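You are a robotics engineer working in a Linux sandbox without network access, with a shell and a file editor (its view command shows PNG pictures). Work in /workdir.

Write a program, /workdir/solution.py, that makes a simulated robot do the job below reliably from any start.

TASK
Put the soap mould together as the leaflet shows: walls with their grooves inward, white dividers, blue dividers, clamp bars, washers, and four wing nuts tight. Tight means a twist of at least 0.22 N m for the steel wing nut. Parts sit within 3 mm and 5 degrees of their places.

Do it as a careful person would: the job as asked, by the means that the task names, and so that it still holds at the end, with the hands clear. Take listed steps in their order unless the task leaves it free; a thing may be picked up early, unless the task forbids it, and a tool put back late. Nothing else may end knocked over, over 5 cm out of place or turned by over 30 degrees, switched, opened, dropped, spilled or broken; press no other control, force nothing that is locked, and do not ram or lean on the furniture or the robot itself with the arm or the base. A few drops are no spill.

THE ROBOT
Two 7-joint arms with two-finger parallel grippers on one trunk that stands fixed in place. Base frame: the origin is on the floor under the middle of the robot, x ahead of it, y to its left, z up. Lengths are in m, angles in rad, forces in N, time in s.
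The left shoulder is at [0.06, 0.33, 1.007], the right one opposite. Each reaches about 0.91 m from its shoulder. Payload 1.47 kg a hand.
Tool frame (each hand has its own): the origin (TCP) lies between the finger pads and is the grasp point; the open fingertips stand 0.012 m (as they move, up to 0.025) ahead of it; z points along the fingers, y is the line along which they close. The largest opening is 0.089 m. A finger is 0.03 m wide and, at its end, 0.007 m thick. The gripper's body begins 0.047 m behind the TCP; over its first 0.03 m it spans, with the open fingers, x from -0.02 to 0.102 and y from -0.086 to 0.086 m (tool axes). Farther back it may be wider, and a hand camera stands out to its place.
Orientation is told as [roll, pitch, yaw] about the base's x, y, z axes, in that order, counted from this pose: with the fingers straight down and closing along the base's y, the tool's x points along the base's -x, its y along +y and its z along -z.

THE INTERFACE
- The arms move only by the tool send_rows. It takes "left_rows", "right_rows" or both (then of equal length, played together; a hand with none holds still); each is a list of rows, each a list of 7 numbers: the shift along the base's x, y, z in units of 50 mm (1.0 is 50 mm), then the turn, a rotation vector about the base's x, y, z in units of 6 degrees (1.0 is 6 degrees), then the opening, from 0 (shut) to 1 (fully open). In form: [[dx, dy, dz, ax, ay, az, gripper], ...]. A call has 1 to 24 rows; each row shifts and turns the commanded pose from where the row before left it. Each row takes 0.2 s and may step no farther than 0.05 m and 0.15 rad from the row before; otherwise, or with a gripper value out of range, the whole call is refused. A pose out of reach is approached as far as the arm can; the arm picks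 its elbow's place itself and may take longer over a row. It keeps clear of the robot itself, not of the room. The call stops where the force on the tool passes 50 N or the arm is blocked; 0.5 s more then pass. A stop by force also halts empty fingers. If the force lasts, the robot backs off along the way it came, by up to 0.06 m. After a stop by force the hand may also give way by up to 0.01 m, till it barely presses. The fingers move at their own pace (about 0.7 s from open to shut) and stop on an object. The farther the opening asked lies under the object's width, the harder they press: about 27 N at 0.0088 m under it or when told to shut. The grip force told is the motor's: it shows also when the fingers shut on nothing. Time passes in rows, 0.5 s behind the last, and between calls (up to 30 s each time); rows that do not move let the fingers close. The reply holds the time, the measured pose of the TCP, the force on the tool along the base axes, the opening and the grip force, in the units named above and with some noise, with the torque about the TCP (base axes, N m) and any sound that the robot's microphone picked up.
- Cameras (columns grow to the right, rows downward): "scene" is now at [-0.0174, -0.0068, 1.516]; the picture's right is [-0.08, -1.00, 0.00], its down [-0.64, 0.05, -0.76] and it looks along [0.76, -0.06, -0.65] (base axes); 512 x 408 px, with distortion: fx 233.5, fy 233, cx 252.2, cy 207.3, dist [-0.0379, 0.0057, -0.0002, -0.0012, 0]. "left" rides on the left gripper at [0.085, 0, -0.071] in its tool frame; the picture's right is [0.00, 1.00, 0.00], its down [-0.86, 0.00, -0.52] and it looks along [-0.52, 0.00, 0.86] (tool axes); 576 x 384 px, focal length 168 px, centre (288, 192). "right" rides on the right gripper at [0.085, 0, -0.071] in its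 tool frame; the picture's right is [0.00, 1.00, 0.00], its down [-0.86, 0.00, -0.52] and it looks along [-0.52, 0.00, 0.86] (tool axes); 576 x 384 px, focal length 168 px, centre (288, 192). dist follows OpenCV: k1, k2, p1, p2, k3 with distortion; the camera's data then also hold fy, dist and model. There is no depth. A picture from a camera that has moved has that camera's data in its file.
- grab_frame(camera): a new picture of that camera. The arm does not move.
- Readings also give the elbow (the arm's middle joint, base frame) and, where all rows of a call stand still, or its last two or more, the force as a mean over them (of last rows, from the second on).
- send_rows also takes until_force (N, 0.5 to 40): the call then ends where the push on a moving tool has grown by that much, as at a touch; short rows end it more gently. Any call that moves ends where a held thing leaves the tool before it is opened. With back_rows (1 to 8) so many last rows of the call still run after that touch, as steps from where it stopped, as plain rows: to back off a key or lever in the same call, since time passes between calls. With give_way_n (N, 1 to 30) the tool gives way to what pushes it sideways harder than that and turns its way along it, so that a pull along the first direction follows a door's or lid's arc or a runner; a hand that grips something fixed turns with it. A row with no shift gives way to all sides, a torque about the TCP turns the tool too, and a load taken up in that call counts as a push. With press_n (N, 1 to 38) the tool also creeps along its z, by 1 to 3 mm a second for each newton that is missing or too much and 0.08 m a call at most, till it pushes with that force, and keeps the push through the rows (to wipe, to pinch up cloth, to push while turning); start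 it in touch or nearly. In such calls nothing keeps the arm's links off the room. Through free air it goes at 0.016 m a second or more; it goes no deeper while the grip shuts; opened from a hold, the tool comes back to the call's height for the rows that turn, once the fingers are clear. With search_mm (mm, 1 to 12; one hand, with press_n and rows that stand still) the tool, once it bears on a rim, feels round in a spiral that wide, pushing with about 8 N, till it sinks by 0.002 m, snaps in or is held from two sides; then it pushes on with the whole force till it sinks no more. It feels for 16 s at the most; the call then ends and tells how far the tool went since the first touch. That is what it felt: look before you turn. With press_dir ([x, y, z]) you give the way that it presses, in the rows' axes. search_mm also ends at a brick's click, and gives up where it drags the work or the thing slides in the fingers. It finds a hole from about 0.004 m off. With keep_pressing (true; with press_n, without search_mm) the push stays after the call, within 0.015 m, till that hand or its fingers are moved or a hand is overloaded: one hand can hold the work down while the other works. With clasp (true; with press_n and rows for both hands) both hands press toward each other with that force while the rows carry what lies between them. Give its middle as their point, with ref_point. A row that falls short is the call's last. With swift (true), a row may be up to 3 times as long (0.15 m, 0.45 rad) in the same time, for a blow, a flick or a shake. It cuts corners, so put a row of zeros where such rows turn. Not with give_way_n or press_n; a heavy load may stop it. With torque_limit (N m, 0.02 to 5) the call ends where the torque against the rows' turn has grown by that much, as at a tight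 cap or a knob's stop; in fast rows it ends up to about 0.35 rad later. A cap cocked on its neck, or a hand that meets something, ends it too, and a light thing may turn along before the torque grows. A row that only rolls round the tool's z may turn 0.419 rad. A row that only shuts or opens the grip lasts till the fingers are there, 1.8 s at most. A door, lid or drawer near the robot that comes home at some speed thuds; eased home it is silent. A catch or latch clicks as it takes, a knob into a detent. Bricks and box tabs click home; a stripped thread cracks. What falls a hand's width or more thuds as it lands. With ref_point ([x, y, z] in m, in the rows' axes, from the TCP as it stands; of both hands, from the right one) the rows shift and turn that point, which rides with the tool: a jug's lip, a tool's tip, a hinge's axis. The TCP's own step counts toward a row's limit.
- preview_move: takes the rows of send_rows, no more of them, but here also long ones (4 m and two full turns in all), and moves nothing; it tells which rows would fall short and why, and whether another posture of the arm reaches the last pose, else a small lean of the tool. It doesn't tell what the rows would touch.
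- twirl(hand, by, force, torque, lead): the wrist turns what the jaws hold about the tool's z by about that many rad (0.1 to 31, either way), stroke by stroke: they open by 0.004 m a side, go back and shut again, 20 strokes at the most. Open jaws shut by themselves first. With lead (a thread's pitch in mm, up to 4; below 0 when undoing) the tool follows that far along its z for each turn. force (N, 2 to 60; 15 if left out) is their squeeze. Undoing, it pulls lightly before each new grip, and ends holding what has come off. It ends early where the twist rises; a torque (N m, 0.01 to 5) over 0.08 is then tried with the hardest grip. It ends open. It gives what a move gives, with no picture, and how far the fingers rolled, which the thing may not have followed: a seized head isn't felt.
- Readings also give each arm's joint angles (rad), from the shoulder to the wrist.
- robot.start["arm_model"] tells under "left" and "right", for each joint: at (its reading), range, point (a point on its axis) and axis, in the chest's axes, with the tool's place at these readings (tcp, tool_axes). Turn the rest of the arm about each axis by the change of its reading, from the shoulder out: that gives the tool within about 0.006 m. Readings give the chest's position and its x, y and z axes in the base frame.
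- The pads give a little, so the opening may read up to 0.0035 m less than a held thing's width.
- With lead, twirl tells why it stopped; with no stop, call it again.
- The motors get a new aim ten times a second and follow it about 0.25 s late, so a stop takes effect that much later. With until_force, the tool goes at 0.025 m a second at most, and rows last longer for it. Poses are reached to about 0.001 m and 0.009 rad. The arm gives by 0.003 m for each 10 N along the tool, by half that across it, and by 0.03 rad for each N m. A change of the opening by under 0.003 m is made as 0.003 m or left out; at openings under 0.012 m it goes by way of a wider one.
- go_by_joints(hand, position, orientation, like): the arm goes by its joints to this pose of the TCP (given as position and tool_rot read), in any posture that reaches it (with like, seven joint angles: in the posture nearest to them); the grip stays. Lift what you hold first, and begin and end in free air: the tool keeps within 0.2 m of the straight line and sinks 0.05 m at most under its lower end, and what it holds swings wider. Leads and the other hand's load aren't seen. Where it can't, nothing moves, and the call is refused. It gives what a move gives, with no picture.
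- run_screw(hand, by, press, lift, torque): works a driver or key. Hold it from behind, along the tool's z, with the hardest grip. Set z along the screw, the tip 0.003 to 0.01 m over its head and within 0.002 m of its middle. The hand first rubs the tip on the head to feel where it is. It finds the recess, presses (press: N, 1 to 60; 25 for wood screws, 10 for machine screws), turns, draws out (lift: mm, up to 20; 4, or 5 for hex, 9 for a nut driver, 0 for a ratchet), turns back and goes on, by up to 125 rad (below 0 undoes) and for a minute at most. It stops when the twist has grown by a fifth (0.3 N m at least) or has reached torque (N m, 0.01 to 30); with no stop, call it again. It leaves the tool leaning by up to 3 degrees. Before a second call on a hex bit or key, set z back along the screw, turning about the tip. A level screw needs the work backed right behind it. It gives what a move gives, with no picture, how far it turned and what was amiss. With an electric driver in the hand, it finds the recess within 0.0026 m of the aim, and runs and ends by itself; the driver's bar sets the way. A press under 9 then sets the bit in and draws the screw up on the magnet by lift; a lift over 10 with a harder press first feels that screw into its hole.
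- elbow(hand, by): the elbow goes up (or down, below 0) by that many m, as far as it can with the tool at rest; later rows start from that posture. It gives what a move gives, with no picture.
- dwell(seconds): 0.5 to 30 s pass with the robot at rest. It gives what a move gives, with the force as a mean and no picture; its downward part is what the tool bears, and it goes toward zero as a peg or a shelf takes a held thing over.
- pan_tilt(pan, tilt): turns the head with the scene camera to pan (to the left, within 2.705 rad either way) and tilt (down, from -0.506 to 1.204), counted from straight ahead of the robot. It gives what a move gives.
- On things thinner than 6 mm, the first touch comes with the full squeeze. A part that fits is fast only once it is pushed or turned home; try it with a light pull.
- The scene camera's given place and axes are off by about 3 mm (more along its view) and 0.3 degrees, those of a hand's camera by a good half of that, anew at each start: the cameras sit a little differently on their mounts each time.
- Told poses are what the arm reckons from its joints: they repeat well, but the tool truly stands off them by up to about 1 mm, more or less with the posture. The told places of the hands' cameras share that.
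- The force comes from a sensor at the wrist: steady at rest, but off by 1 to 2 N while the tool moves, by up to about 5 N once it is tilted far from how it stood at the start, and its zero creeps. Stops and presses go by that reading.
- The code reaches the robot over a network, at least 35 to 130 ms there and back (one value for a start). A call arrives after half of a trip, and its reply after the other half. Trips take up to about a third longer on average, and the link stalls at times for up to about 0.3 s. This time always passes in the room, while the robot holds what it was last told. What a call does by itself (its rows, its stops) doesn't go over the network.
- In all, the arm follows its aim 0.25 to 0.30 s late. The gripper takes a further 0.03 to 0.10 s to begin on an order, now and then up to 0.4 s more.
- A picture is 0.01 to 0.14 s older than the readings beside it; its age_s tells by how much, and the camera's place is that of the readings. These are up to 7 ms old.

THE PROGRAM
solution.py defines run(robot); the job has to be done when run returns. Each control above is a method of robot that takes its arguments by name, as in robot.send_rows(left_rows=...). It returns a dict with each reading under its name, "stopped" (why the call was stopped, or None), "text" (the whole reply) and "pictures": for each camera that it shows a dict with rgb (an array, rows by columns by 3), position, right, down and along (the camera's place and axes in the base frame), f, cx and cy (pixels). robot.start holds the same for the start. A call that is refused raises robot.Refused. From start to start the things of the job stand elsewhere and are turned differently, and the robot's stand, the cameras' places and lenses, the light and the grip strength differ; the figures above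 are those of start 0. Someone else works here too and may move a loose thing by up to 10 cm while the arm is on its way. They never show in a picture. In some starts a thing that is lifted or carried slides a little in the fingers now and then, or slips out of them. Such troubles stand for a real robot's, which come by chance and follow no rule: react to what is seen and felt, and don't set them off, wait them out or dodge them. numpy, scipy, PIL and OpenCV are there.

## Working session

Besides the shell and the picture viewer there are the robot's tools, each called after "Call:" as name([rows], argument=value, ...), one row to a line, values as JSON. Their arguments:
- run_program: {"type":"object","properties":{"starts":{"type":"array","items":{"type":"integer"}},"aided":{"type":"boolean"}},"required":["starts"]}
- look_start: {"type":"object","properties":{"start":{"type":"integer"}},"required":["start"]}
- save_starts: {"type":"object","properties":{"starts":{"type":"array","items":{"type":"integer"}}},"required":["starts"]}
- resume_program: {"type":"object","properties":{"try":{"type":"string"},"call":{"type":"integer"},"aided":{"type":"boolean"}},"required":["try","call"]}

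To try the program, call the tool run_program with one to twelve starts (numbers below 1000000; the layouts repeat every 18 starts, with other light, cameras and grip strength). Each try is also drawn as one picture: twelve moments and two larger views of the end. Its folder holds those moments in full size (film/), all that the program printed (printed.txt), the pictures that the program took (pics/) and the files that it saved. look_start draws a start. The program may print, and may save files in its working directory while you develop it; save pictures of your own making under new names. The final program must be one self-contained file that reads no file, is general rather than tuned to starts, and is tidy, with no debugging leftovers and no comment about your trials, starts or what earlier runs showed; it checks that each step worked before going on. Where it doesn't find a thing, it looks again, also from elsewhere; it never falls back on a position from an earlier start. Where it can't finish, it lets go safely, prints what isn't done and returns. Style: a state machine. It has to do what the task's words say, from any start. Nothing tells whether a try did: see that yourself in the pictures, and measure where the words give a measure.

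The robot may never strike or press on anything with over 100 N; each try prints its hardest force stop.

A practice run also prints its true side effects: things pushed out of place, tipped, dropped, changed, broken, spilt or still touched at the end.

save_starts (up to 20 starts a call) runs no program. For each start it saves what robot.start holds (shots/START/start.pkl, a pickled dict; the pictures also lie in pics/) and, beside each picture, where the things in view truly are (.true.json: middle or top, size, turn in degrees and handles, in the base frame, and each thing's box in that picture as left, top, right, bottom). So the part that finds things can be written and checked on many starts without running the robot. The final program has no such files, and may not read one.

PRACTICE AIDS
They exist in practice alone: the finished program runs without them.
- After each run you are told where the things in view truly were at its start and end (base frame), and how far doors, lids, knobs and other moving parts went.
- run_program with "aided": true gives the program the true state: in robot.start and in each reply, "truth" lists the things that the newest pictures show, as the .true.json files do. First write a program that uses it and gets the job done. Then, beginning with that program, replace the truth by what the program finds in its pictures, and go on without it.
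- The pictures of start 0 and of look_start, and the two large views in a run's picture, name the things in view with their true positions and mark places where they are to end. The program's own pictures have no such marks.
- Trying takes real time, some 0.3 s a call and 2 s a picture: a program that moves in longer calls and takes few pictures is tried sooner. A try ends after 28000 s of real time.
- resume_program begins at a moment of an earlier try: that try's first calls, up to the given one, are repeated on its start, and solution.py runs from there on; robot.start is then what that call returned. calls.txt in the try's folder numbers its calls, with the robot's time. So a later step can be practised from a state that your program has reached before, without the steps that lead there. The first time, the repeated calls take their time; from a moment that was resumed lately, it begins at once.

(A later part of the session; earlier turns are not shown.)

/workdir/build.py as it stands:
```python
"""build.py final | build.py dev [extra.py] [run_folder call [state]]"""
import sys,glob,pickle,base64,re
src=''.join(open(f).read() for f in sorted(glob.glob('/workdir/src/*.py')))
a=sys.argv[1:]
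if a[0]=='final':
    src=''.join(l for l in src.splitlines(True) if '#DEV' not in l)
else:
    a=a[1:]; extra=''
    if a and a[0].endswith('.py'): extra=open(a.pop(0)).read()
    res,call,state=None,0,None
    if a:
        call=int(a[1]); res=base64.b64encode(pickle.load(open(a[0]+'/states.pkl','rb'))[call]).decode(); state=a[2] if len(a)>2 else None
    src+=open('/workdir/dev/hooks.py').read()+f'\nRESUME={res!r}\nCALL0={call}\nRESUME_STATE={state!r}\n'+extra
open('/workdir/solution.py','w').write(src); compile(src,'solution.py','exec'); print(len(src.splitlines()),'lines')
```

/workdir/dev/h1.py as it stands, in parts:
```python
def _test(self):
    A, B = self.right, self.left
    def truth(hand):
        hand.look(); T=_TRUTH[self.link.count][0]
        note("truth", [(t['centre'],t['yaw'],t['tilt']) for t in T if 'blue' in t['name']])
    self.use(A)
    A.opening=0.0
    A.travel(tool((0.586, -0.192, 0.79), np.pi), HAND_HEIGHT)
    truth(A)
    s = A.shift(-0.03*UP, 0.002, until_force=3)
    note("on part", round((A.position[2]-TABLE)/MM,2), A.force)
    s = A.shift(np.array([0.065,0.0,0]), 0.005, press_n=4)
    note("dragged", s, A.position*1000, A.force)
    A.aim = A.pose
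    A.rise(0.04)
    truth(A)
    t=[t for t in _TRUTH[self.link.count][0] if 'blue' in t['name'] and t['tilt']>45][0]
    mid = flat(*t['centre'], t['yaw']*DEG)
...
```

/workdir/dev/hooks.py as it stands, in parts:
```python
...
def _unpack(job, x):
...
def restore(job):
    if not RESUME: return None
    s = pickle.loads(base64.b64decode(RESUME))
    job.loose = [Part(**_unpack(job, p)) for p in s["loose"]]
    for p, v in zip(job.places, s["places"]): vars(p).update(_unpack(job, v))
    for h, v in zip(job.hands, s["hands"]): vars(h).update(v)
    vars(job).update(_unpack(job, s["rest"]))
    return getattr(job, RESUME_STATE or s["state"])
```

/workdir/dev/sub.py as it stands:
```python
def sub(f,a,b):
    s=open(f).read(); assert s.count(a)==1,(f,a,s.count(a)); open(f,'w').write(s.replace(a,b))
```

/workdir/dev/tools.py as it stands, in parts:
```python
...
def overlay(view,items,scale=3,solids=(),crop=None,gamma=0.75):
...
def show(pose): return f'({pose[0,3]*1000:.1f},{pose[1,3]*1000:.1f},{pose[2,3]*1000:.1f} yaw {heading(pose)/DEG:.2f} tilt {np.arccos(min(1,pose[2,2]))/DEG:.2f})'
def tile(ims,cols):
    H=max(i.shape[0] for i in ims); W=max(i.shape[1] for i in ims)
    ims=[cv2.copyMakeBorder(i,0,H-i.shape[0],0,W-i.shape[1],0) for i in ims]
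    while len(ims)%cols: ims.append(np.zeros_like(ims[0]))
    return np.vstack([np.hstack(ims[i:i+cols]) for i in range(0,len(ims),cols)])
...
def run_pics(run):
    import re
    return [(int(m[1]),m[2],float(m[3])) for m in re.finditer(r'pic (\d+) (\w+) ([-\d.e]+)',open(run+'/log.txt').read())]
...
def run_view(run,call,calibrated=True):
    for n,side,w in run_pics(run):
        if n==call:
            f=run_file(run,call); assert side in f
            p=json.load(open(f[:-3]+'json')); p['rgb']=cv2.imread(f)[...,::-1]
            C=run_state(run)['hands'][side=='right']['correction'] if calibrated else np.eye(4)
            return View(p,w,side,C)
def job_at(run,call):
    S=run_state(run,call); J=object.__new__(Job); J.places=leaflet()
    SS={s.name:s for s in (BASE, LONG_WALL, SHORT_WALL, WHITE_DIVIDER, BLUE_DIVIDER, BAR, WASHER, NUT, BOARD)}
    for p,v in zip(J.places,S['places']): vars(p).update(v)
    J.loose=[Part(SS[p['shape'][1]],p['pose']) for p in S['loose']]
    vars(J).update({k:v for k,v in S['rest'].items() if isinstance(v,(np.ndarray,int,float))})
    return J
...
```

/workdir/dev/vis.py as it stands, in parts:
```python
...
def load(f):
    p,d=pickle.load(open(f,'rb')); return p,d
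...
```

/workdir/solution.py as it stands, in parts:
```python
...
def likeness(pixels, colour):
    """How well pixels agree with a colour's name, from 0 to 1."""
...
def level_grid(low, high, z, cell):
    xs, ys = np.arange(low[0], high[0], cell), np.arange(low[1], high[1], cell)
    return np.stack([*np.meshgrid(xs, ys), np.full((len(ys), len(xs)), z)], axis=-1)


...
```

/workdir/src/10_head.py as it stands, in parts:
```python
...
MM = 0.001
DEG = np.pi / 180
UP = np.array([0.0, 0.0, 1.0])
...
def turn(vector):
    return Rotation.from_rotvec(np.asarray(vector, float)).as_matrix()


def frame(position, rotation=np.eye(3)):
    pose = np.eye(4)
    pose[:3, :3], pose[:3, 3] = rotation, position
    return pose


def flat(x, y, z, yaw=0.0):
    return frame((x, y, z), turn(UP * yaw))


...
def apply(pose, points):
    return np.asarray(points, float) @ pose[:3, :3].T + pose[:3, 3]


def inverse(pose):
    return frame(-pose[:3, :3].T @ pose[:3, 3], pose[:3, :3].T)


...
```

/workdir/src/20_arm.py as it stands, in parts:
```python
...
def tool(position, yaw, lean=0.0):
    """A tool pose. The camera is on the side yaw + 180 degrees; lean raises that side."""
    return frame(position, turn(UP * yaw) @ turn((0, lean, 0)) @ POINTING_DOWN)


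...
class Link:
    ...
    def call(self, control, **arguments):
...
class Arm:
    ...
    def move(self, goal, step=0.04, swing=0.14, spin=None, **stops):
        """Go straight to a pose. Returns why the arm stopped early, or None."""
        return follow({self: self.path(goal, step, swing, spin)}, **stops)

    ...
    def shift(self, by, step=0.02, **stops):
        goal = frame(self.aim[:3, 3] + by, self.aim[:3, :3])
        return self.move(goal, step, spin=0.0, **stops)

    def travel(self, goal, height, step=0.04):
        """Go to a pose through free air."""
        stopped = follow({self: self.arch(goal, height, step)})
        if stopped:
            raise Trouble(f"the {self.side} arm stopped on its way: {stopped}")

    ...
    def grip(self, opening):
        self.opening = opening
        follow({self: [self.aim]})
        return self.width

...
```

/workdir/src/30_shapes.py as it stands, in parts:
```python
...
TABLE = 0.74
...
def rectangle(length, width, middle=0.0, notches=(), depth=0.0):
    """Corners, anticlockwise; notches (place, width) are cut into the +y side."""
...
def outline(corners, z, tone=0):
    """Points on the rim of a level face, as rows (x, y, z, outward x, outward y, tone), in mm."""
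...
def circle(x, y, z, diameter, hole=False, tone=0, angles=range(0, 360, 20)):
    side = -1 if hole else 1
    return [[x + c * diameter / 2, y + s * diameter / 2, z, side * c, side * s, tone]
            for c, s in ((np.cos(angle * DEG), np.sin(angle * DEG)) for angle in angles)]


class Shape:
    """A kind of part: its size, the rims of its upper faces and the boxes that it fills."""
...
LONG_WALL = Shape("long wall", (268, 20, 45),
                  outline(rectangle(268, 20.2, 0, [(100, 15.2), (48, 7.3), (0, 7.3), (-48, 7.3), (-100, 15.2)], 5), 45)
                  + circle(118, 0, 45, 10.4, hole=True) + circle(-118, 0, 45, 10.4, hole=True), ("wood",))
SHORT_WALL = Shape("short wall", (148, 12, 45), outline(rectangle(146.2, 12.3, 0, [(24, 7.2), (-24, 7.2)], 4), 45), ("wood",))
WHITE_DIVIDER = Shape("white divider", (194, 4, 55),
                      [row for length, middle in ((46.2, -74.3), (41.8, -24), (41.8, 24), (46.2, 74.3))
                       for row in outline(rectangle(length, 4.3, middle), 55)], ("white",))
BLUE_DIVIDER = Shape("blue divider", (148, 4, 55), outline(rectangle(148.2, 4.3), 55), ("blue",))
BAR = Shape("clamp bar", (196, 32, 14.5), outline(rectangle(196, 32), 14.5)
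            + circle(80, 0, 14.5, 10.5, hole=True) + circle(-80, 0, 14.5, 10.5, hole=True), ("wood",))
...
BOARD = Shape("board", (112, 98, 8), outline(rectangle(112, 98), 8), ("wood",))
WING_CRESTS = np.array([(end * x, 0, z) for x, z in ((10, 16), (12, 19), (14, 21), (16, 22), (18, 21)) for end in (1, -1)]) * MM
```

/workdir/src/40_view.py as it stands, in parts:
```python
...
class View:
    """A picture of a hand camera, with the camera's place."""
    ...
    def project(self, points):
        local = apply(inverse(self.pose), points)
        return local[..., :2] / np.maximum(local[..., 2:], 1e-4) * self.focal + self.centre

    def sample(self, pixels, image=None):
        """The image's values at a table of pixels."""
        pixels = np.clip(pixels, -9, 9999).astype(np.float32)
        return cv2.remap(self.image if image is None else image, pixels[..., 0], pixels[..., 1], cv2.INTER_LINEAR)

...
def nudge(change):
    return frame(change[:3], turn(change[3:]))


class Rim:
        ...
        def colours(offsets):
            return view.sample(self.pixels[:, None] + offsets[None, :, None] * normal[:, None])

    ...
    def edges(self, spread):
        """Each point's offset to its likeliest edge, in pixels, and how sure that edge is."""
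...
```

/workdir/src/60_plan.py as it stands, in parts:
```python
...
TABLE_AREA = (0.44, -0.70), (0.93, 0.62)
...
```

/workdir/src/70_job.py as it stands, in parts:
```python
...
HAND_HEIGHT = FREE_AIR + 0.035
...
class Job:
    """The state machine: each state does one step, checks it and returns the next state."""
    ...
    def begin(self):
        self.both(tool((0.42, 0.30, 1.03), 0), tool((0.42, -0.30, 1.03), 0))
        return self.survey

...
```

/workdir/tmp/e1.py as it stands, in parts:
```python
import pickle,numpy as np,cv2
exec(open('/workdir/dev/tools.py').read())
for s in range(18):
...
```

```bash
cd /workdir && grep -n '^\[3[5-8][0-9] ' runs/020_start57/log.txt | grep -v ' pic ' | cut -c1-220; grep '^37[4-9] ' runs/020_start57/trace.txt | sed 's/left_[a-z_ ]*: [^|]*|//g' | cut -c1-520; sed -n '370,385p' runs/020_start57/calls.txt | cut -c1-200;  sed -n '375,383p' runs/021_start57/calls.txt | cut -c1-200; head -3 runs/021_start57/trace.txt | sed 's/left_[a-z_ ]*: [^|]*|//g' | cut -c1-520
```

```text
365:[369 674s] survey (528.2,-10.4,740.0 -90.29) m=0.93 n=2135
366:[369 674s] STATE adjust_cameras
367:[369 674s] STATE take_stock
368:[369 674s] mould (529.0,-11.0,740.0 -90.31) moved <0.6,0.8,0.0 r 0.0,0.0,-0.01>  m=0.91 n=2223
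369:[369 674s] mould (528.2,-10.4,740.0 -90.29) moved <-0.6,-0.8,0.0 r 0.0,0.0,0.02>  m=0.92 n=2110
370:[369 674s] found clamp bar 2 of 2 ['(582.5,-529.5,740.0 89.96) m=0.99 n=389', '(500.9,-530.0,740.0 90.31) m=0.94 n=338']
371:[369 674s] found board 2 of 2 ['(563.2,322.7,740.0 104.31) m=0.83 n=586', '(507.6,-288.8,740.0 89.97) m=0.63 n=518']
372:[369 674s] found blue divider 1 of 1 ['(738.3,-417.5,748.0 177.34) m=0.96 n=153']
373:[369 674s] found washer 4 of 4 ['(598.8,300.0,748.0 -0.00) m=0.99 n=270', '(542.5,285.8,748.0 0.00) m=0.99 n=267', '(527.8,344.1,748.0 -0.00) m=0.98 n=288', '(584.2,358.3,748.0 0.00) m=0.98 n=252']
374:[369 674s] found wing nut 4 of 4 ['(477.6,-319.7,748.0 134.00) m=0.98 n=213', '(535.6,-320.1,748.0 134.00) m=0.94 n=335', '(478.0,-259.7,748.0 134.00) m=0.93 n=220', '(535.9,-260.0,748.0 134.00) m=0.89 n=287']
375:[369 674s] STATE clear_way
376:[369 674s] STATE choose
377:[369 674s] STATE pick
378:[369 674s] pick blue divider (738.3,-417.5,748.0 177.34) right grip <0.0,0.0,49.0 r 0.0,180.0,0.00> to (528.3,-58.7,759.6 179.70) 1.2 0.017
380:[371 701s]   seen <0.7,-0.3,0.0 r 0.0,0.0,0.10>  m=0.91 n=54
382:[373 703s]   seen <-0.2,0.3,0.0 r 0.0,0.0,-0.09>  m=0.91 n=54
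383:[375 707s]   gripped 0.0039 <0.1,0.2,-0.1 r 0.0,0.1,-0.04> [0.1, 0.7, 0.1]
384:[376 709s] STATE insert
385:[377 712s]   stop: stopped in row 15 (right hand): the held thing left the tool; the commanded pose is now the measured one
386:[377 712s]    heard: thud
387:[377 712s] TROUBLE the right arm stopped on its way: stopped in row 15 (right hand): the held thing left the tool; the commanded pose is now the measured one
388:[377 712s] STATE recover
389:[377 712s] STATE survey
374 send_rows {'right_rows': 8, 'until_force': 5} => time: 705.7 |         right_position: [0.738, -0.4177, 0.7972] | right_tool_rot: [0.0, 0.002, 3.096] | right_contact_force: [0.2, 0.7, 0.2] | right_ft_torque: [-0.12, 0.03, 0.01] | right_width: 0.0172 | right_gripper_force: 0.0 | right_joint angles: [-0.061, 0.948, -0.115, 1.114, 0.106, 1.082, -0.134] | right_elbow: [0.3279, -0.3519, 1.1349] | right joints allow a turn about the tool's z of: [3.491, -3.142] | chest position: [-0.0001, -0.0001, 1.0069] | chest axe
375 send_rows {'right_rows': 1} => time: 706.7 |          right_position: [0.7379, -0.4176, 0.7971] | right_tool_rot: [0.0, 0.002, 3.096] | right_contact_force: [0.1, 0.7, 0.1] | right_mean force: [0.15, 0.71, 0.11] | right_ft_torque: [-0.12, 0.05, 0.01] | right_width: 0.0039 | right_gripper_force: 26.1 | right_joint angles: [-0.061, 0.948, -0.115, 1.114, 0.106, 1.082, -0.133] | right_elbow: [0.3281, -0.352, 1.1359] | right joints allow a turn about the tool's z of: [3.491, -3.142] | chest position: [-0.0001, -0.00
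376 send_rows {'right_rows': 8} => time: 709.0 |         right_position: [0.7376, -0.4174, 0.8589] | right_tool_rot: [0.0, 0.002, 3.096] | right_contact_force: [0.1, 0.9, -0.8] | right_ft_torque: [-0.14, 0.03, 0.01] | right_width: 0.0039 | right_gripper_force: 25.4 | right_joint angles: [-0.063, 0.881, -0.119, 1.052, 0.098, 1.211, -0.127] | right_elbow: [0.3179, -0.3519, 1.1529] | right joints allow a turn about the tool's z of: [3.491, -3.142] | chest position: [-0.0001, -0.0001, 1.0069] | chest axes: [[1.0, 0.0, 
377 send_rows {'right_rows': 18} => time: 712.5 |         right_position: [0.551, -0.0968, 0.9143] | right_tool_rot: [0.0, 0.002, 3.136] | right_contact_force: [0.2, 0.4, -0.2] | right_ft_torque: [-0.08, 0.02, 0.0] | right_width: 0.0 | right_gripper_force: 21.0 | right_joint angles: [0.422, 0.291, 0.023, 1.827, -0.009, 1.023, 0.456] | right_elbow: [0.1819, -0.274, 1.273] | right joints allow a turn about the tool's z of: [2.618, -3.665] | chest position: [-0.0001, -0.0002, 1.0069] | chest axes: [[1.0, 0.0, 0.0], [0
378 send_rows {'right_rows': 11} => time: 715.3 |         right_position: [0.4494, -0.4599, 0.9703] | right_tool_rot: [-0.003, -0.002, 3.14] | right_contact_force: [0.2, 0.8, 0.2] | right_ft_torque: [-0.12, 0.05, 0.01] | right_width: 0.0889 | right_gripper_force: 0.0 | right_joint angles: [0.031, -0.206, -0.333, 2.238, -0.072, 1.103, -0.262] | right_elbow: [0.0489, -0.348, 1.3041] | right joints allow a turn about the tool's z of: [3.316, -3.491] | chest position: [-0.0001, -0.0001, 1.0069] | chest axes: [[1.0, -0.
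379 send_rows {'left_rows': 4, 'right_rows': 4} => time: 716.7 |         right_position: [0.4678, -0.4193, 0.9226] | right_tool_rot: [0.002, 0.382, -3.14] | right_contact_force: [-0.2, 1.0, -0.3] | right_ft_torque: [-0.14, -0.05, -0.04] | right_width: 0.0889 | right_gripper_force: 0.1 | right_joint angles: [0.059, -0.351, -0.311, 2.655, -0.028, 0.45, -0.232] | right_elbow: [0.0071, -0.3491, 1.299] | left joints allow a turn about the tool's z of: [3.491, -4.189] | right joints allow a turn about the tool's z of: [4
370 701.4 s send_rows
371 701.5 s grab_frame
372 703.4 s send_rows
373 703.5 s grab_frame
374 705.7 s send_rows
375 706.7 s send_rows
376 709.0 s send_rows
377 712.5 s send_rows
378 715.3 s send_rows
379 716.7 s send_rows
380 716.9 s grab_frame
381 717.0 s grab_frame
382 719.1 s send_rows
383 719.2 s grab_frame
384 719.4 s grab_frame
385 721.4 s send_rows
375 706.7 s send_rows
376 709.0 s send_rows
377 712.5 s send_rows
378 715.1 s send_rows
379 715.9 s send_rows
380 721.3 s send_rows
381 722.7 s send_rows
382 724.3 s send_rows
383 725.2 s send_rows
378 send_rows {'right_rows': 10} => time: 715.1 |         right_position: [0.68, -0.0998, 0.7752] | right_tool_rot: [0.0, -0.004, 3.14] | right_contact_force: [0.2, 0.6, 0.2] | right_ft_torque: [-0.09, 0.03, 0.01] | right_width: 0.0889 | right_gripper_force: 0.1 | right_joint angles: [0.353, 0.885, 0.005, 1.288, -0.003, 0.972, 0.36] | right_elbow: [0.3041, -0.24, 1.1519] | right joints allow a turn about the tool's z of: [2.967, -3.84] | chest position: [-0.0001, -0.0001, 1.0069] | chest axes: [[1.0, 0.0, 0.0], [0.
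379 send_rows {'right_rows': 1} => time: 715.9 |          right_position: [0.6797, -0.0999, 0.7751] | right_tool_rot: [0.0, -0.004, 3.14] | right_contact_force: [0.0, 0.8, 0.1] | right_mean force: [0.02, 0.81, 0.1] | right_ft_torque: [-0.12, 0.02, 0.01] | right_width: 0.0889 | right_gripper_force: 0.0 | right_joint angles: [0.353, 0.883, 0.005, 1.292, -0.003, 0.97, 0.36] | right_elbow: [0.3041, -0.24, 1.1519] | right joints allow a turn about the tool's z of: [2.967, -3.84] | chest position: [-0.0001, -0.0001, 1.00
380 send_rows {'right_rows': 24, 'until_force': 4} => time: 721.3 |         right_position: [0.6801, -0.0996, 0.7521] | right_tool_rot: [0.0, -0.002, 3.14] | right_contact_force: [-1.1, 0.4, 2.2] | right_ft_torque: [-0.14, 0.01, 0.01] | right_width: 0.0889 | right_gripper_force: 0.4 | right_joint angles: [0.353, 0.923, 0.005, 1.288, -0.003, 0.932, 0.36] | right_elbow: [0.309, -0.238, 1.1418] | right joints allow a turn about the tool's z of: [2.967, -3.84] | chest position: [-0.0002, -0.0001, 1.0069] | chest axes: 
```

```bash
cd /workdir && tail -4 runs/022_start57/calls.txt; diff <(head -377 runs/022_start57/calls.txt) <(head -377 runs/020_start57/calls.txt) | head; diff <(head -377 runs/021_start57/calls.txt) <(head -377 runs/020_start57/calls.txt) | head; ls runs/022_start57 runs/022_start57/pics runs/022_start57/film
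```

```text
375 706.7 s send_rows
376 709.0 s send_rows
377 713.2 s send_rows
378 715.3 s send_rows
377c377
< 377 713.2 s send_rows
---
> 377 712.5 s send_rows
runs/022_start57:
calls.txt
film
film.png
log.txt
printed.txt
solution.py
states.pkl
trace.txt

runs/022_start57/film:
00_709s.png
01_709s.png
02_709s.png
03_709s.png
04_709s.png
05_709s.png
06_715s.png
07_715s.png
08_715s.png
09_715s.png
10_715s.png
11_715s.pngls: cannot access 'runs/022_start57/pics': No such file or directory
```

View /workdir/runs/022_start57/film.png

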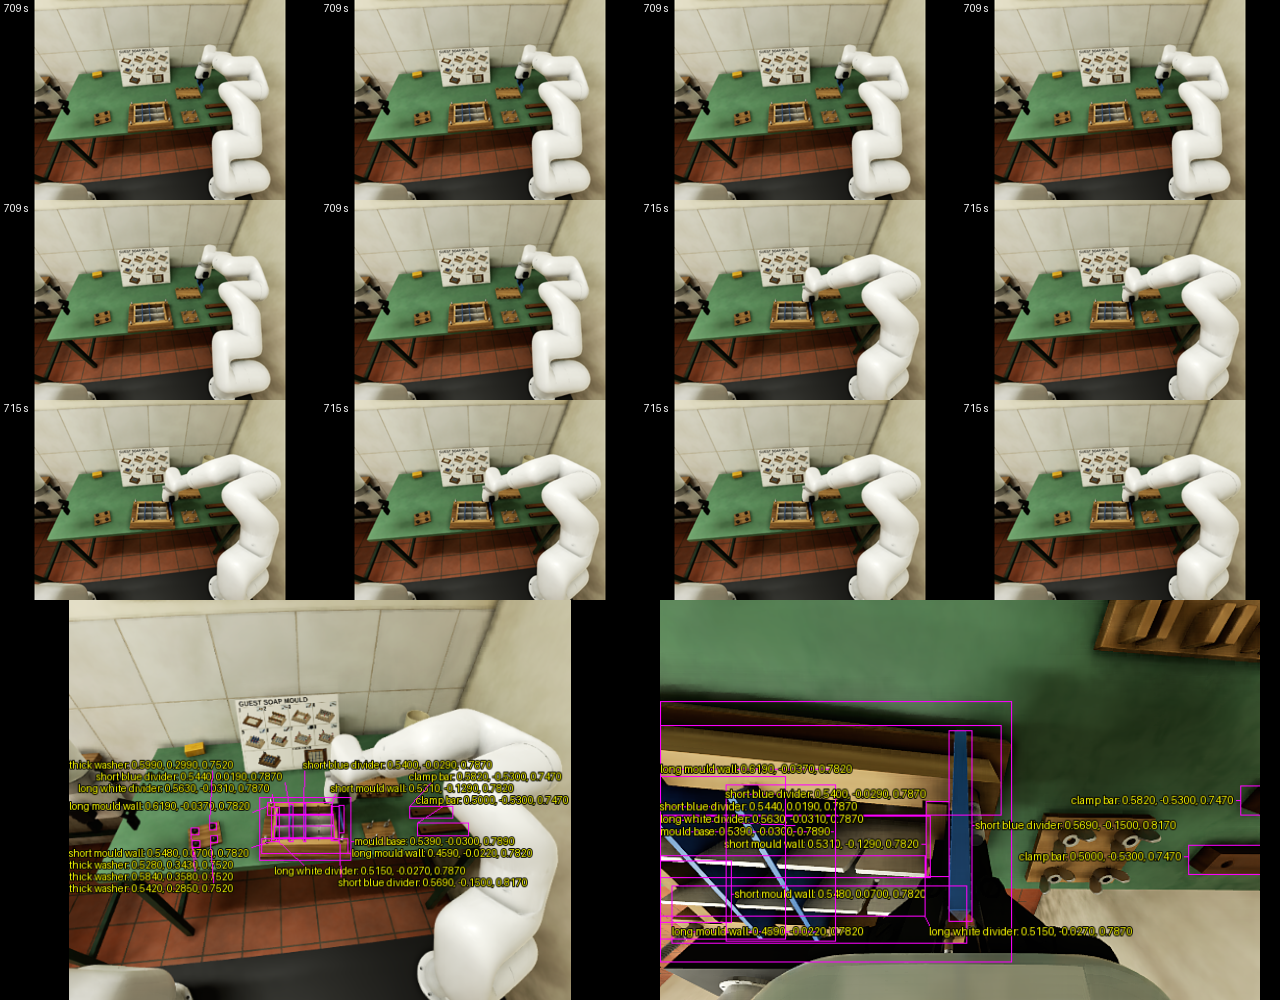

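```bash
cd /workdir && python - <<'E'
exec(open('dev/sub.py').read())
sub('build.py',"call=int(a[1]); res=base64.b64encode(pickle.load(open(a[0]+'/states.pkl','rb'))[call]).decode()",
 "call=int(a[1]); S=pickle.load(open(a[0]+'/states.pkl','rb')); key=max(k for k in S if k<=call); late=key!=call; res=base64.b64encode(S[key]).decode()")
sub('build.py',"res,call,state=None,0,None","res,call,state,late=None,0,None,False")
sub('build.py',"RESUME_STATE={state!r}\\n","RESUME_STATE={state!r}\\nLATE={late}\\n")
sub('dev/hooks.py','''    vars(job).update(_unpack(job, s["rest"]))
''','''    vars(job).update(_unpack(job, s["rest"]))
    for h in job.hands:
        if LATE: h.aim, h.opening = h.pose, h.width
''')
sub('dev/h1.py',"A.travel(tool((0.586, -0.192, 0.79), np.pi), HAND_HEIGHT)","A.travel(tool((0.586, -0.192, 0.81), np.pi), HAND_HEIGHT)")
sub('dev/h1.py',"s = A.shift(-0.03*UP, 0.002, until_force=3)","s = A.shift(-0.045*UP, 0.002, until_force=3)")
E
python build.py dev dev/h1.py runs/020_start57 379 test
```

```text
1526 lines
```

Call:
resume_program(try="020_start57", call=379, aided=true)

```text
start 57: the program crashed; ended at 732 s after 7 calls; force stops 0; side effects: none; picture: runs/023_start57/film.png
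truly, at the start (base frame, m): mould base middle [0.742, -0.047, 0.789], turned -90.0 degrees; long mould wall middle [0.727, 0.161, 0.762], turned 176.0 degrees; short mould wall middle [0.731, 0.271, 0.762], turned 179.0 degrees; clamp bar middle [0.49, 0.004, 0.747], turned -94.0 degrees; long mould wall middle [0.655, 0.218, 0.762], turned 176.0 degrees; short mould wall middle [0.867, 0.323, 0.762], turned -169.0 degrees; clamp bar middle [0.568, -0.019, 0.747], turned -88.0 degrees; long white divider middle [0.745, -0.264, 0.775], turned -3.0 degrees; long white divider middle [0.743, -0.304, 0.775], turned -3.0 degrees; short blue divider middle [0.741, -0.344, 0.775], turned -3.0 degrees; short blue divider middle [0.739, -0.384, 0.775], turned -3.0 degrees; short blue divider middle [0.737, -0.424, 0.775], turned -3.0 degrees; thick washer middle [0.528, 0.343, 0.752], turned -76.0 degrees; thick washer middle [0.584, 0.358, 0.752], turned -76.0 degrees; thick washer middle [0.542, 0.285, 0.752], turned -76.0 degrees; thick washer middle [0.599, 0.299, 0.752], turned -76.0 degrees
truly, at the end (base frame, m): mould base middle [0.558, -0.018, 0.789], turned -80.0 degrees; long mould wall middle [0.479, -0.032, 0.782], turned -79.0 degrees; short mould wall middle [0.576, -0.116, 0.782], turned 10.0 degrees; clamp bar middle [0.5, -0.53, 0.747], turned 90.0 degrees; long mould wall middle [0.637, -0.005, 0.782], turned 101.0 degrees; short mould wall middle [0.54, 0.08, 0.782], turned -170.0 degrees; clamp bar middle [0.582, -0.53, 0.747], turned 90.0 degrees; long white divider middle [0.535, -0.022, 0.787], turned 100.0 degrees; long white divider middle [0.582, -0.014, 0.787], turned 101.0 degrees; short blue divider middle [0.55, 0.029, 0.787], turned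 10.0 degrees; short blue divider middle [0.559, -0.018, 0.787], turned 10.0 degrees; short blue divider middle [0.567, -0.065, 0.787], turned 10.0 degrees; thick washer middle [0.528, 0.343, 0.752], turned -76.0 degrees; thick washer middle [0.584, 0.358, 0.752], turned -76.0 degrees; thick washer middle [0.542, 0.285, 0.752], turned -76.0 degrees; thick washer middle [0.599, 0.299, 0.752], turned -76.0 degrees
Traceback (most recent call last):
  File "solution.py", line 1524, in run
    try: Job(robot).run()
         ~~~~~~~~~~~~~~^^
  File "solution.py", line 884, in run
    state = state()
  File "solution.py", line 1467, in _test
    t=[t for t in _TRUTH[self.link.count][0] if 'blue' in t['name'] and t['tilt']>45][0]
      ~~~~~~~~~~~~~~~~~~~~~~~~~~~~~~~~~~~~~~~~~~~~~~~~~~~~~~~~~~~~~~~~~~~~~~~~~~~~~~~^^^
IndexError: list index out of range
```

```bash
cd /workdir && W=250 ./lg 023_start57
```

```text
[382 722s] truth [([0.53, 0.038, 0.787], 0.0, 0), ([0.53, -0.011, 0.787], 0.0, 0), ([0.529, -0.059, 0.787], 0.0, 0)]
[383 727s] on part 24.2 [-0.1, 0.9, 1.1]
[384 731s] dragged None [650.5, -192.0, 764.1] [-0.4, 0.2, 1.3]
[386 732s] truth [([0.55, 0.029, 0.787], 10.0, 0), ([0.559, -0.018, 0.787], 10.0, 0), ([0.567, -0.065, 0.787], 10.0, 0)]
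```

```bash
cd /workdir && cat > dev/h2.py <<'E'
def run(robot):
    J=Job(robot); A,B=J.right,J.left
    J.begin()
    spot=np.array([0.5,-0.12,1.0])
    out={}
    def shot(tag):
        r=J.link.call("grab_frame",camera="left"); p=r["pictures"]["left"]
        out[tag]=({k:np.array(v) if not np.isscalar(v) else v for k,v in p.items() if k in("rgb","position","right","down","along","f","cx","cy")},A.pose,A.width)
    bearing=-np.pi/2
    lying=tool((0.42,0.12,1.02),bearing+np.pi)
    B.travel(lying,1.0)
    axis=np.cross([np.cos(bearing),np.sin(bearing),0],UP)
    B.move(frame((0.42,0.12,1.02),turn(axis*100*DEG)@lying[:3,:3]),spin=0.0)
    for yaw in (np.pi/2,np.pi):
        A.travel(tool(spot,yaw),1.0)
        for w in (0.089,0.062,0.017,0.0):
            A.grip(w); shot((round(yaw,2),w))
    pickle.dump(out,open("hand.pkl","wb"))
E
python build.py dev dev/h2.py
```

```text
1468 lines
```

Call:
run_program(starts=[0], aided=true)

```text
start 0: the program ran to its end; ended at 30 s after 22 calls; force stops 0; side effects: none; picture: runs/024_start0/film.png
truly, at the start (base frame, m): mould base middle [0.763, -0.046, 0.789], turned -93.0 degrees; long mould wall middle [0.716, 0.149, 0.762], turned 176.0 degrees; short mould wall middle [0.739, 0.264, 0.762], turned 161.0 degrees; clamp bar middle [0.48, -0.011, 0.747], turned -98.0 degrees; long mould wall middle [0.727, 0.201, 0.762], turned 178.0 degrees; short mould wall middle [0.783, 0.348, 0.762], turned -176.0 degrees; clamp bar middle [0.6, 0.009, 0.747], turned -101.0 degrees; long white divider middle [0.754, -0.291, 0.775], turned -20.0 degrees; long white divider middle [0.74, -0.329, 0.775], turned -20.0 degrees; short blue divider middle [0.727, -0.366, 0.775], turned -20.0 degrees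; short blue divider middle [0.713, -0.404, 0.775], turned -20.0 degrees; short blue divider middle [0.7, -0.442, 0.775], turned -20.0 degrees; thick washer middle [0.506, 0.335, 0.752], turned -98.0 degrees; thick washer middle [0.564, 0.327, 0.752], turned -98.0 degrees; thick washer middle [0.498, 0.276, 0.752], turned -98.0 degrees; thick washer middle [0.555, 0.268, 0.752], turned -98.0 degrees
truly, at the end (base frame, m): mould base middle [0.763, -0.046, 0.789], turned -93.0 degrees; long mould wall middle [0.716, 0.149, 0.762], turned 176.0 degrees; short mould wall middle [0.739, 0.264, 0.762], turned 161.0 degrees; clamp bar middle [0.48, -0.011, 0.747], turned -98.0 degrees; long mould wall middle [0.727, 0.201, 0.762], turned 178.0 degrees; short mould wall middle [0.783, 0.348, 0.762], turned -176.0 degrees; clamp bar middle [0.6, 0.009, 0.747], turned -101.0 degrees; long white divider middle [0.754, -0.291, 0.775], turned -20.0 degrees; long white divider middle [0.74, -0.329, 0.775], turned -20.0 degrees; short blue divider middle [0.727, -0.366, 0.775], turned -20.0 degrees; short blue divider middle [0.713, -0.404, 0.775], turned -20.0 degrees; short blue divider middle [0.7, -0.442, 0.775], turned -20.0 degrees; thick washer middle [0.506, 0.335, 0.752], turned -98.0 degrees; thick washer middle [0.564, 0.327, 0.752], turned -98.0 degrees; thick washer middle [0.498, 0.276, 0.752], turned -98.0 degrees; thick washer middle [0.555, 0.268, 0.752], turned -98.0 degrees
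```

```bash
cd /workdir && cat > /tmp/v3.py <<'E'
exec(open('/workdir/dev/tools.py').read())
O=pickle.load(open(sorted(glob.glob('runs/*/hand.pkl'))[-1],'rb'))
ims=[]
for (yaw,w),(p,pose,width) in O.items():
    if yaw>2 and w not in (0.089,0.0): continue
    v=View(p,0.089,'left',np.eye(4))
    # rectify onto the tool's y-z or x-z plane
    a=np.arange(-130,130,0.5)*MM; z=np.arange(-200,40,0.5)*MM
    G=np.zeros((len(z),len(a),3)); G[...,2]=z[:,None]; G[...,1 if yaw<2 else 0]=a[None]
    im=np.uint8(255*(np.clip(v.sample(v.project(apply(pose,G))),0,255)[...,::-1]/255)**0.6).copy()
    for k in range(-120,121,20): cv2.line(im,((k+130)*2,0),((k+130)*2,480),(0,0,255) if k%100==0 else (0,200,255),1) if k%40==0 or k%100==0 else None
    for k in range(-200,41,40): cv2.line(im,(0,(k+200)*2),(520,(k+200)*2),(0,0,255) if k==0 else (0,200,255),1)
    cv2.putText(im,f'{yaw} {w} cam {np.round(apply(inverse(pose),v.pose[:3,3])*1000)}',(5,470),0,0.5,(255,255,255))
    ims.append(im)
cv2.imwrite('/tmp/a.png',tile(ims,3))
E
python /tmp/v3.py
```

```text
(no output)
```

View /tmp/a.png

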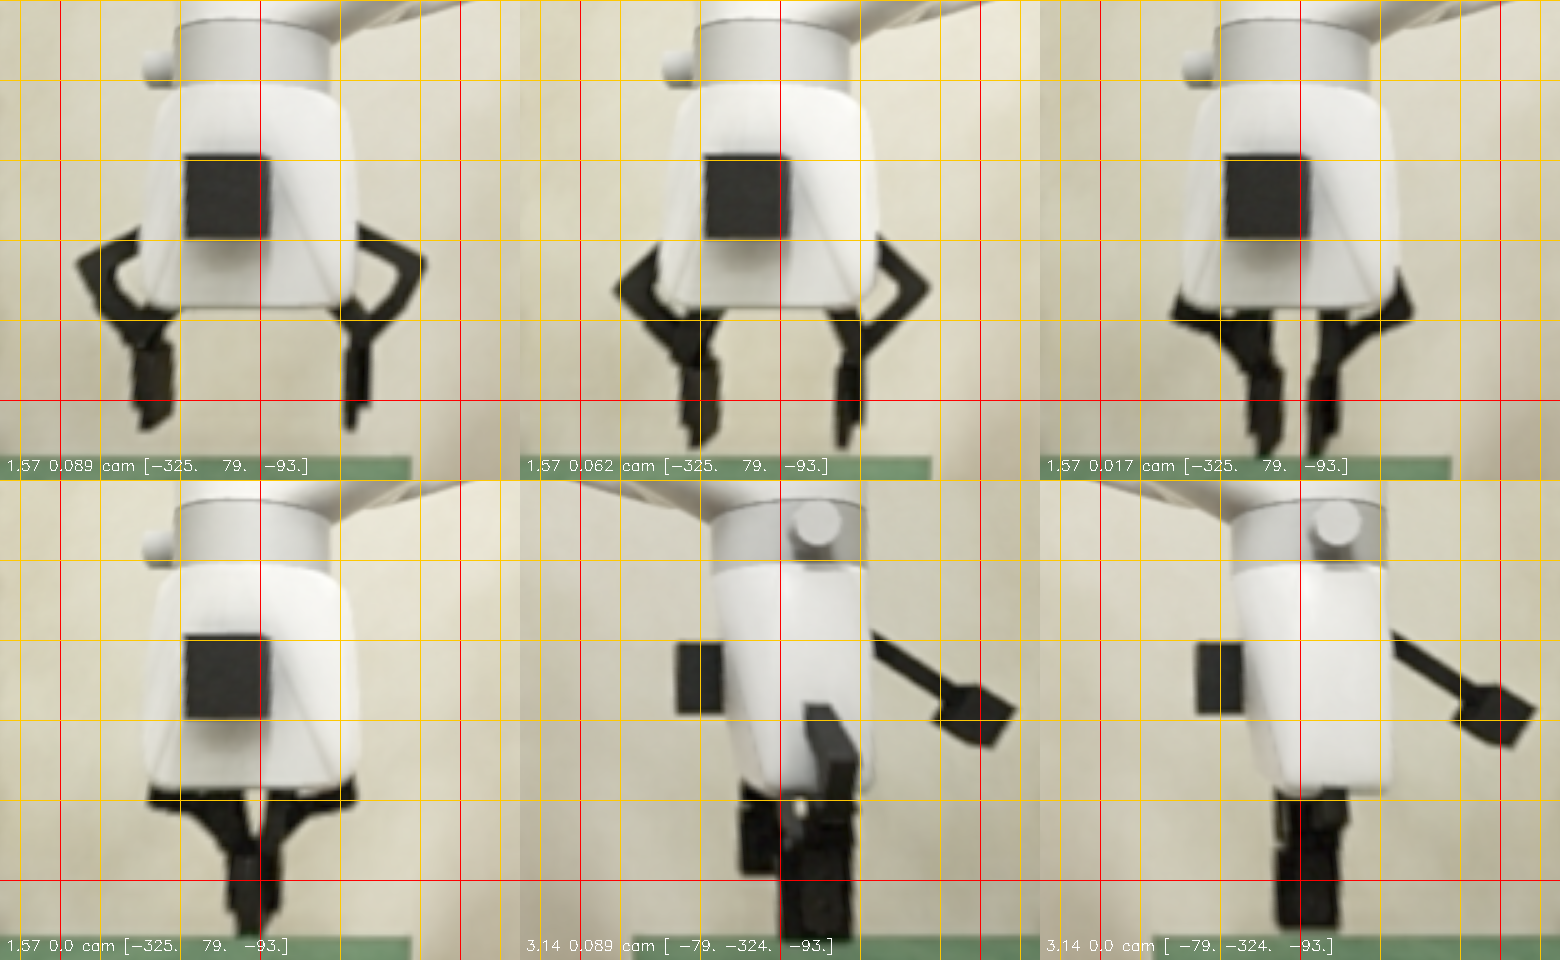

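```bash
cd /workdir && cat > src/55_fallen.py <<'E'


# --------------------------------------------------------------------------- finding a part that has fallen

# The slots and grooves that tell a part's sides apart: their places, their lower and upper ends, and the faces that show them.
MARKS = {WHITE_DIVIDER: ((-48, 0, 48), (30, 54), (1, -1)), BLUE_DIVIDER: ((-24, 24), (1, 25), (1, -1)),
         LONG_WALL: ((-100, -48, 0, 48, 100), (3, 42), (1,)), SHORT_WALL: ((-24, 24), (3, 42), (1,)), BAR: ((), (0, 0), ())}


def middle(shape):
    return flat(0, 0, shape.size[2] / 2)


def box_corners(centre, size):
    return centre + size / 2 * np.array(list(itertools.product((1, -1), repeat=3)))


def box_faces(size, step):
    """Points all over a box about the origin, with their normals, each as long as its point's share of the area."""
    points, normals = [], []
    for axis, side in itertools.product(range(3), (1, -1)):
        counts = np.where(np.arange(3) == axis, 1, np.ceil(size / step)).astype(int)
        face = (np.argwhere(np.ones(counts)) + 0.5) / counts - 0.5
        face[:, axis] = side / 2
        points += list(face * size)
        normals += [side * np.eye(3)[axis] * size.prod() / size[axis] / len(face)] * len(face)
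    return np.array(points), np.array(normals)


def sketch(shape):
    """Points on a part's edges and marks, about its middle, as (point, direction, one face's normal, the other's)."""
    axes, lines = np.eye(3), []
    for along, one, other in itertools.product(range(3), (1, -1), (1, -1)):
        first, second = one * axes[along - 1], other * axes[along - 2]
        count = 10 if along == 0 else round(shape.size[along] / 0.011)
        lines += [(shape.size * (first / 2 + second / 2 + share * axes[along]), axes[along], first, second)
                  for share in np.linspace(-0.4, 0.4, count)]
    places, ends, faces = MARKS[shape]
    for x, z, side in itertools.product(places, np.linspace(*ends, 4), faces):
        lines.append(((x * MM, side * shape.size[1] / 2, z * MM - shape.size[2] / 2), UP, side * axes[1], side * axes[1]))
    return np.array(lines).transpose(1, 0, 2)


def silhouette(view, boxes):
    """The pixels that boxes, each given by its corners, cover."""
    mask = np.zeros(view.clear.shape, np.uint8)
    for box in boxes:
        if apply(inverse(view.pose), box)[:, 2].min() > 0.005:
            cv2.fillConvexPoly(mask, cv2.convexHull(np.int32(view.project(box).round())), 1)
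    return mask


class Clues:
    """What one view tells of a lost part: its colour where nothing known explains it (+1), other colours (-1), and edges."""

    def __init__(self, view, colour, solids):
        self.view = view
        boxes = [apply(pose, box_corners(centre, size + 4 * MM)) for shape, pose in solids for centre, size in shape.boxes]
        alike = [apply(pose, box_corners(centre, size + 4 * MM)) for shape, pose in solids if colour in shape.colours
                 for centre, size in shape.boxes]
        like = likeness(view.image, colour)
        self.colour = np.float32(view.clear * (like * (1 - silhouette(view, alike)) - (1 - like) * (1 - 0.7 * silhouette(view, boxes))))
        image = cv2.GaussianBlur(view.image, (0, 0), 0.7)
        tensor = np.sum((cv2.Sobel(image, -1, 1, 0) + 1j * cv2.Sobel(image, -1, 0, 1)) ** 2, axis=-1)
        tensor = view.clear * tensor / (np.abs(tensor) + 150 ** 2)
        self.edges = np.float32(np.dstack([tensor.real, tensor.imag]))

    def support(self, poses, faces, lines):
        """For each pose of a part's middle, how much of its colour it covers and how well its lines meet edges."""
        view = self.view
        eye = np.einsum("nij,ni->nj", poses[:, :3, :3], view.pose[:3, 3] - poses[:, :3, 3])[:, None]

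        def pixels(points):
            return view.project(points @ poses[:, :3, :3].transpose(0, 2, 1) + poses[:, None, :3, 3])

        points, normals = faces
        spread = np.maximum(np.sum((eye - points) * normals, axis=-1), 0) / np.linalg.norm(eye - points, axis=-1) ** 3
        covered = np.sum(spread * view.sample(pixels(points), self.colour), axis=1)
        points, directions, one, other = lines
        shown = np.maximum(np.sum((eye - points) * one, axis=-1), np.sum((eye - points) * other, axis=-1)) > 0
        places = pixels(points)
        run = (pixels(points + MM * directions) - places) @ (1, 1j)
        met = -(view.sample(places, self.edges) @ (1, 1j) * np.conj(run) ** 2).real / (np.abs(run) ** 2 + 0.02)
        return covered, np.sum(shown * met, axis=1) / shown.sum(axis=1)


def unexplained(clues, near):
    """The middles and long axes of the likeliest heaps of unexplained colour, those near a point first."""
    cell = 7 * MM
    grid = np.array([level_grid(*TABLE_AREA, z, cell) for z in np.arange(TABLE + 2 * MM, TABLE + 0.095, cell)])
    votes, total = 0.0, 0.0
    for clue in clues:
        pixels = clue.view.project(grid).reshape(-1, grid.shape[2], 2)
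        weight = clue.view.sample(pixels, clue.view.clear).reshape(grid.shape[:3]) / np.sum((grid - clue.view.pose[:3, 3]) ** 2, axis=-1) ** 2
        votes, total = votes + weight * clue.view.sample(pixels, clue.colour).reshape(grid.shape[:3]), total + weight
    labels, count = ndimage.label(votes > 0.3 * total + 10, np.ones((3, 3, 3)))
    heaps = [grid[labels == label] for label in range(1, count + 1)]
    heaps = sorted((heap for heap in heaps if len(heap) > 8), key=lambda heap: np.linalg.norm(heap - near, axis=1).min() - 0.05 * np.log(len(heap)))
    return [(heap.mean(axis=0), np.linalg.eigh(np.cov(heap[:, :2].T))[1][:, 1]) for heap in heaps[:3]]


def settle(clues, shape, pose, spread):
    """Improve a pose of the part's middle by sampling around it ever more narrowly. Returns (score, pose)."""
    clues = sorted(clues, key=lambda clue: np.linalg.norm(clue.view.pose[:3, 3] - pose[:3, 3]))[:5]
    nearness = np.array([np.sum((clue.view.pose[:3, 3] - pose[:3, 3]) ** 2) ** -1 for clue in clues])
    faces, lines, tips = box_faces(shape.size, np.array([14, 5, 5]) * MM), sketch(shape), box_corners(0, shape.size)
    area = shape.size[0] * shape.size[1:].max()
    random, scatter = np.random.default_rng(0), np.diag(spread ** 2)
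    for _ in range(18):
        changes = random.multivariate_normal(np.zeros(6), scatter, 150) * (np.arange(150) > 0)[:, None]
        poses = np.tile(np.eye(4), (len(changes), 1, 1))
        poses[:, :3, 3], poses[:, :3, :3] = changes[:, :3], turn(changes[:, 3:])
        poses = pose @ poses
        covered, met = np.transpose([clue.support(poses, faces, lines) for clue in clues], (1, 2, 0))
        sunk = np.maximum(TABLE - poses[:, 2, 3] - (poses[:, 2, :3] @ tips.T).min(axis=1), 0)
        scores = (covered.sum(axis=1) / area + met @ nearness) / nearness.sum() - 40 * sunk
        best = changes[np.argsort(-scores)[:18]]
        pose, scatter = pose @ nudge(best.mean(axis=0)), 0.25 * scatter + 0.75 * np.cov(best.T) + 0.5 * np.outer(*[best.mean(axis=0)] * 2)
    return scores[0], pose


def locate(clues, shape, guesses):
    """The best (score, pose) of a part that may lie any way, from rough poses of its middle, each tried at every roll."""
    spread = np.array([15 * MM, 7 * MM, 7 * MM, 18 * DEG, 6 * DEG, 6 * DEG])
    tries = [settle(clues, shape, guess @ frame((0, 0, 0), turn((roll, 0, 0))), spread)
             for guess in guesses for roll in np.arange(0, 360, 45) * DEG]
    score, pose = max(tries, key=lambda found: found[0])
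    print([round(t[0],2) for t in tries])  #DEV
    score, pose = max((settle(clues, shape, pose @ frame((0, 0, 0), turn(way)), spread / 5) for way in ((0, 0, 0), (np.pi, 0, 0))),
                      key=lambda found: found[0])
    return score, pose @ inverse(middle(shape))
E
python - <<'E'
exec(open('/workdir/dev/sub.py').read())
sub('/workdir/src/30_shapes.py','''WING_CRESTS =''','''RACK_SLOT = Shape("rack", (124, 44, 12), outline(rectangle(124, 44), 0), ("wood",),
                  [((0, 0, -4), (124, 44, 8)), ((50, 0, 6), (16, 20, 12)), ((-50, 0, 6), (16, 20, 12))])
WING_CRESTS =''')
E
cat > /tmp/l1.py <<'E'
exec(open('/workdir/dev/tools.py').read())
import time
ims=[]
def draw(v,shape,pose,c):
    u=v.project(np.array([c]))[0]; x=int(np.clip(u[0]-130,0,576-260)); y=int(np.clip(u[1]-90,0,384-180))
    im=overlay(v,[],3,gamma=0.85)
    P=apply(pose@middle(shape),sketch(shape)[0])
    for uv in v.project(P): cv2.circle(im,tuple(np.int32(np.round(((uv+0.5)*3-0.5)*8))),14,(255,0,255),-1,cv2.LINE_AA,3)
    return im[y*3:(y+180)*3,x*3:(x+260)*3]
for run,call,c,shape in (('020_start57',377,(0.586,-0.189,0.742),BLUE_DIVIDER),('020_start58',190,(0.74,-0.317,0.778),WHITE_DIVIDER),('020_start59',118,(0.689,0.143,0.76),LONG_WALL),('020_start65',71,(0.475,-0.04,0.756),BAR)):
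    run='runs/'+run
    V=[run_view(run,p[0]) for p in run_pics(run) if p[0]>call][:12]
    J=job_at(run,call); J0=job_at(run,70)
    solids=J.solids()+[(RACK_SLOT,p.pose) for p in J0.loose if 'divider' in p.shape.name]
    t=time.time()
    C=[Clues(v,shape.colours[0],solids) for v in V]
    H=unexplained(C,np.array(c)+[0.05,0.05,0.1]); print(run,H,time.time()-t)
    s,pose=locate(C,shape,[flat(*m,np.arctan2(a[1],a[0])) for m,a in H[:1]])
    print(round(s,2),show(pose@middle(shape)),c,time.time()-t)
    C.sort(key=lambda k:np.linalg.norm(k.view.pose[:2,3]-c[:2]))
    ims.append(draw(C[0].view,shape,pose,c)); ims.append(cv2.resize(np.uint8(np.dstack([C[0].colour*127+127]*3)),(810,540)))
cv2.imwrite('/tmp/a.png',tile(ims,2))
E
python /tmp/l1.py
```

```text
runs/020_start57 [(array([ 0.57, -0.19,  0.77]), array([-1.  , -0.09]))] 0.2902390956878662
[np.float64(1.01), np.float64(1.01), np.float64(1.01), np.float64(1.01), np.float64(1.06), np.float64(1.06), np.float64(1.07), np.float64(1.05)]
1.17 (585.0,-188.9,743.0 yaw -178.71 tilt 88.99) (0.586, -0.189, 0.742) 5.0534608364105225
runs/020_start58 [(array([ 0.89, -0.04,  0.79]), array([0., 1.])), (array([ 0.74, -0.31,  0.78]), array([-0.9 , -0.43])), (array([ 0.78, -0.26,  0.83]), array([-0.95, -0.33]))] 0.2856297492980957
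[np.float64(0.66), np.float64(0.67), np.float64(0.6), np.float64(0.69), np.float64(0.62), np.float64(0.62), np.float64(0.63), np.float64(0.62)]
0.77 (906.7,-67.9,765.3 yaw 90.36 tilt 63.88) (0.74, -0.317, 0.778) 6.145047426223755
runs/020_start59 [(array([0.69, 0.14, 0.77]), array([-0.99,  0.12])), (array([0.91, 0.11, 0.8 ]), array([-0.17,  0.99])), (array([ 0.9 , -0.11,  0.79]), array([-0.08,  1.  ]))] 0.2672741413116455
[np.float64(1.32), np.float64(1.08), np.float64(1.08), np.float64(1.08), np.float64(1.06), np.float64(1.33), np.float64(1.33), np.float64(1.33)]
1.38 (689.4,143.3,759.3 yaw 172.12 tilt 62.47) (0.689, 0.143, 0.76) 8.556384325027466
runs/020_start65 [(array([ 0.48, -0.04,  0.78]), array([0.15, 0.99])), (array([0.45, 0.12, 0.81]), array([-0.,  1.])), (array([ 0.45, -0.12,  0.81]), array([-0.,  1.]))] 0.27033114433288574
[np.float64(0.76), np.float64(0.76), np.float64(0.76), np.float64(0.76), np.float64(0.76), np.float64(0.78), np.float64(0.78), np.float64(0.78)]
0.83 (470.4,-39.3,758.8 yaw 81.39 tilt 73.30) (0.475, -0.04, 0.756) 5.056455135345459
```

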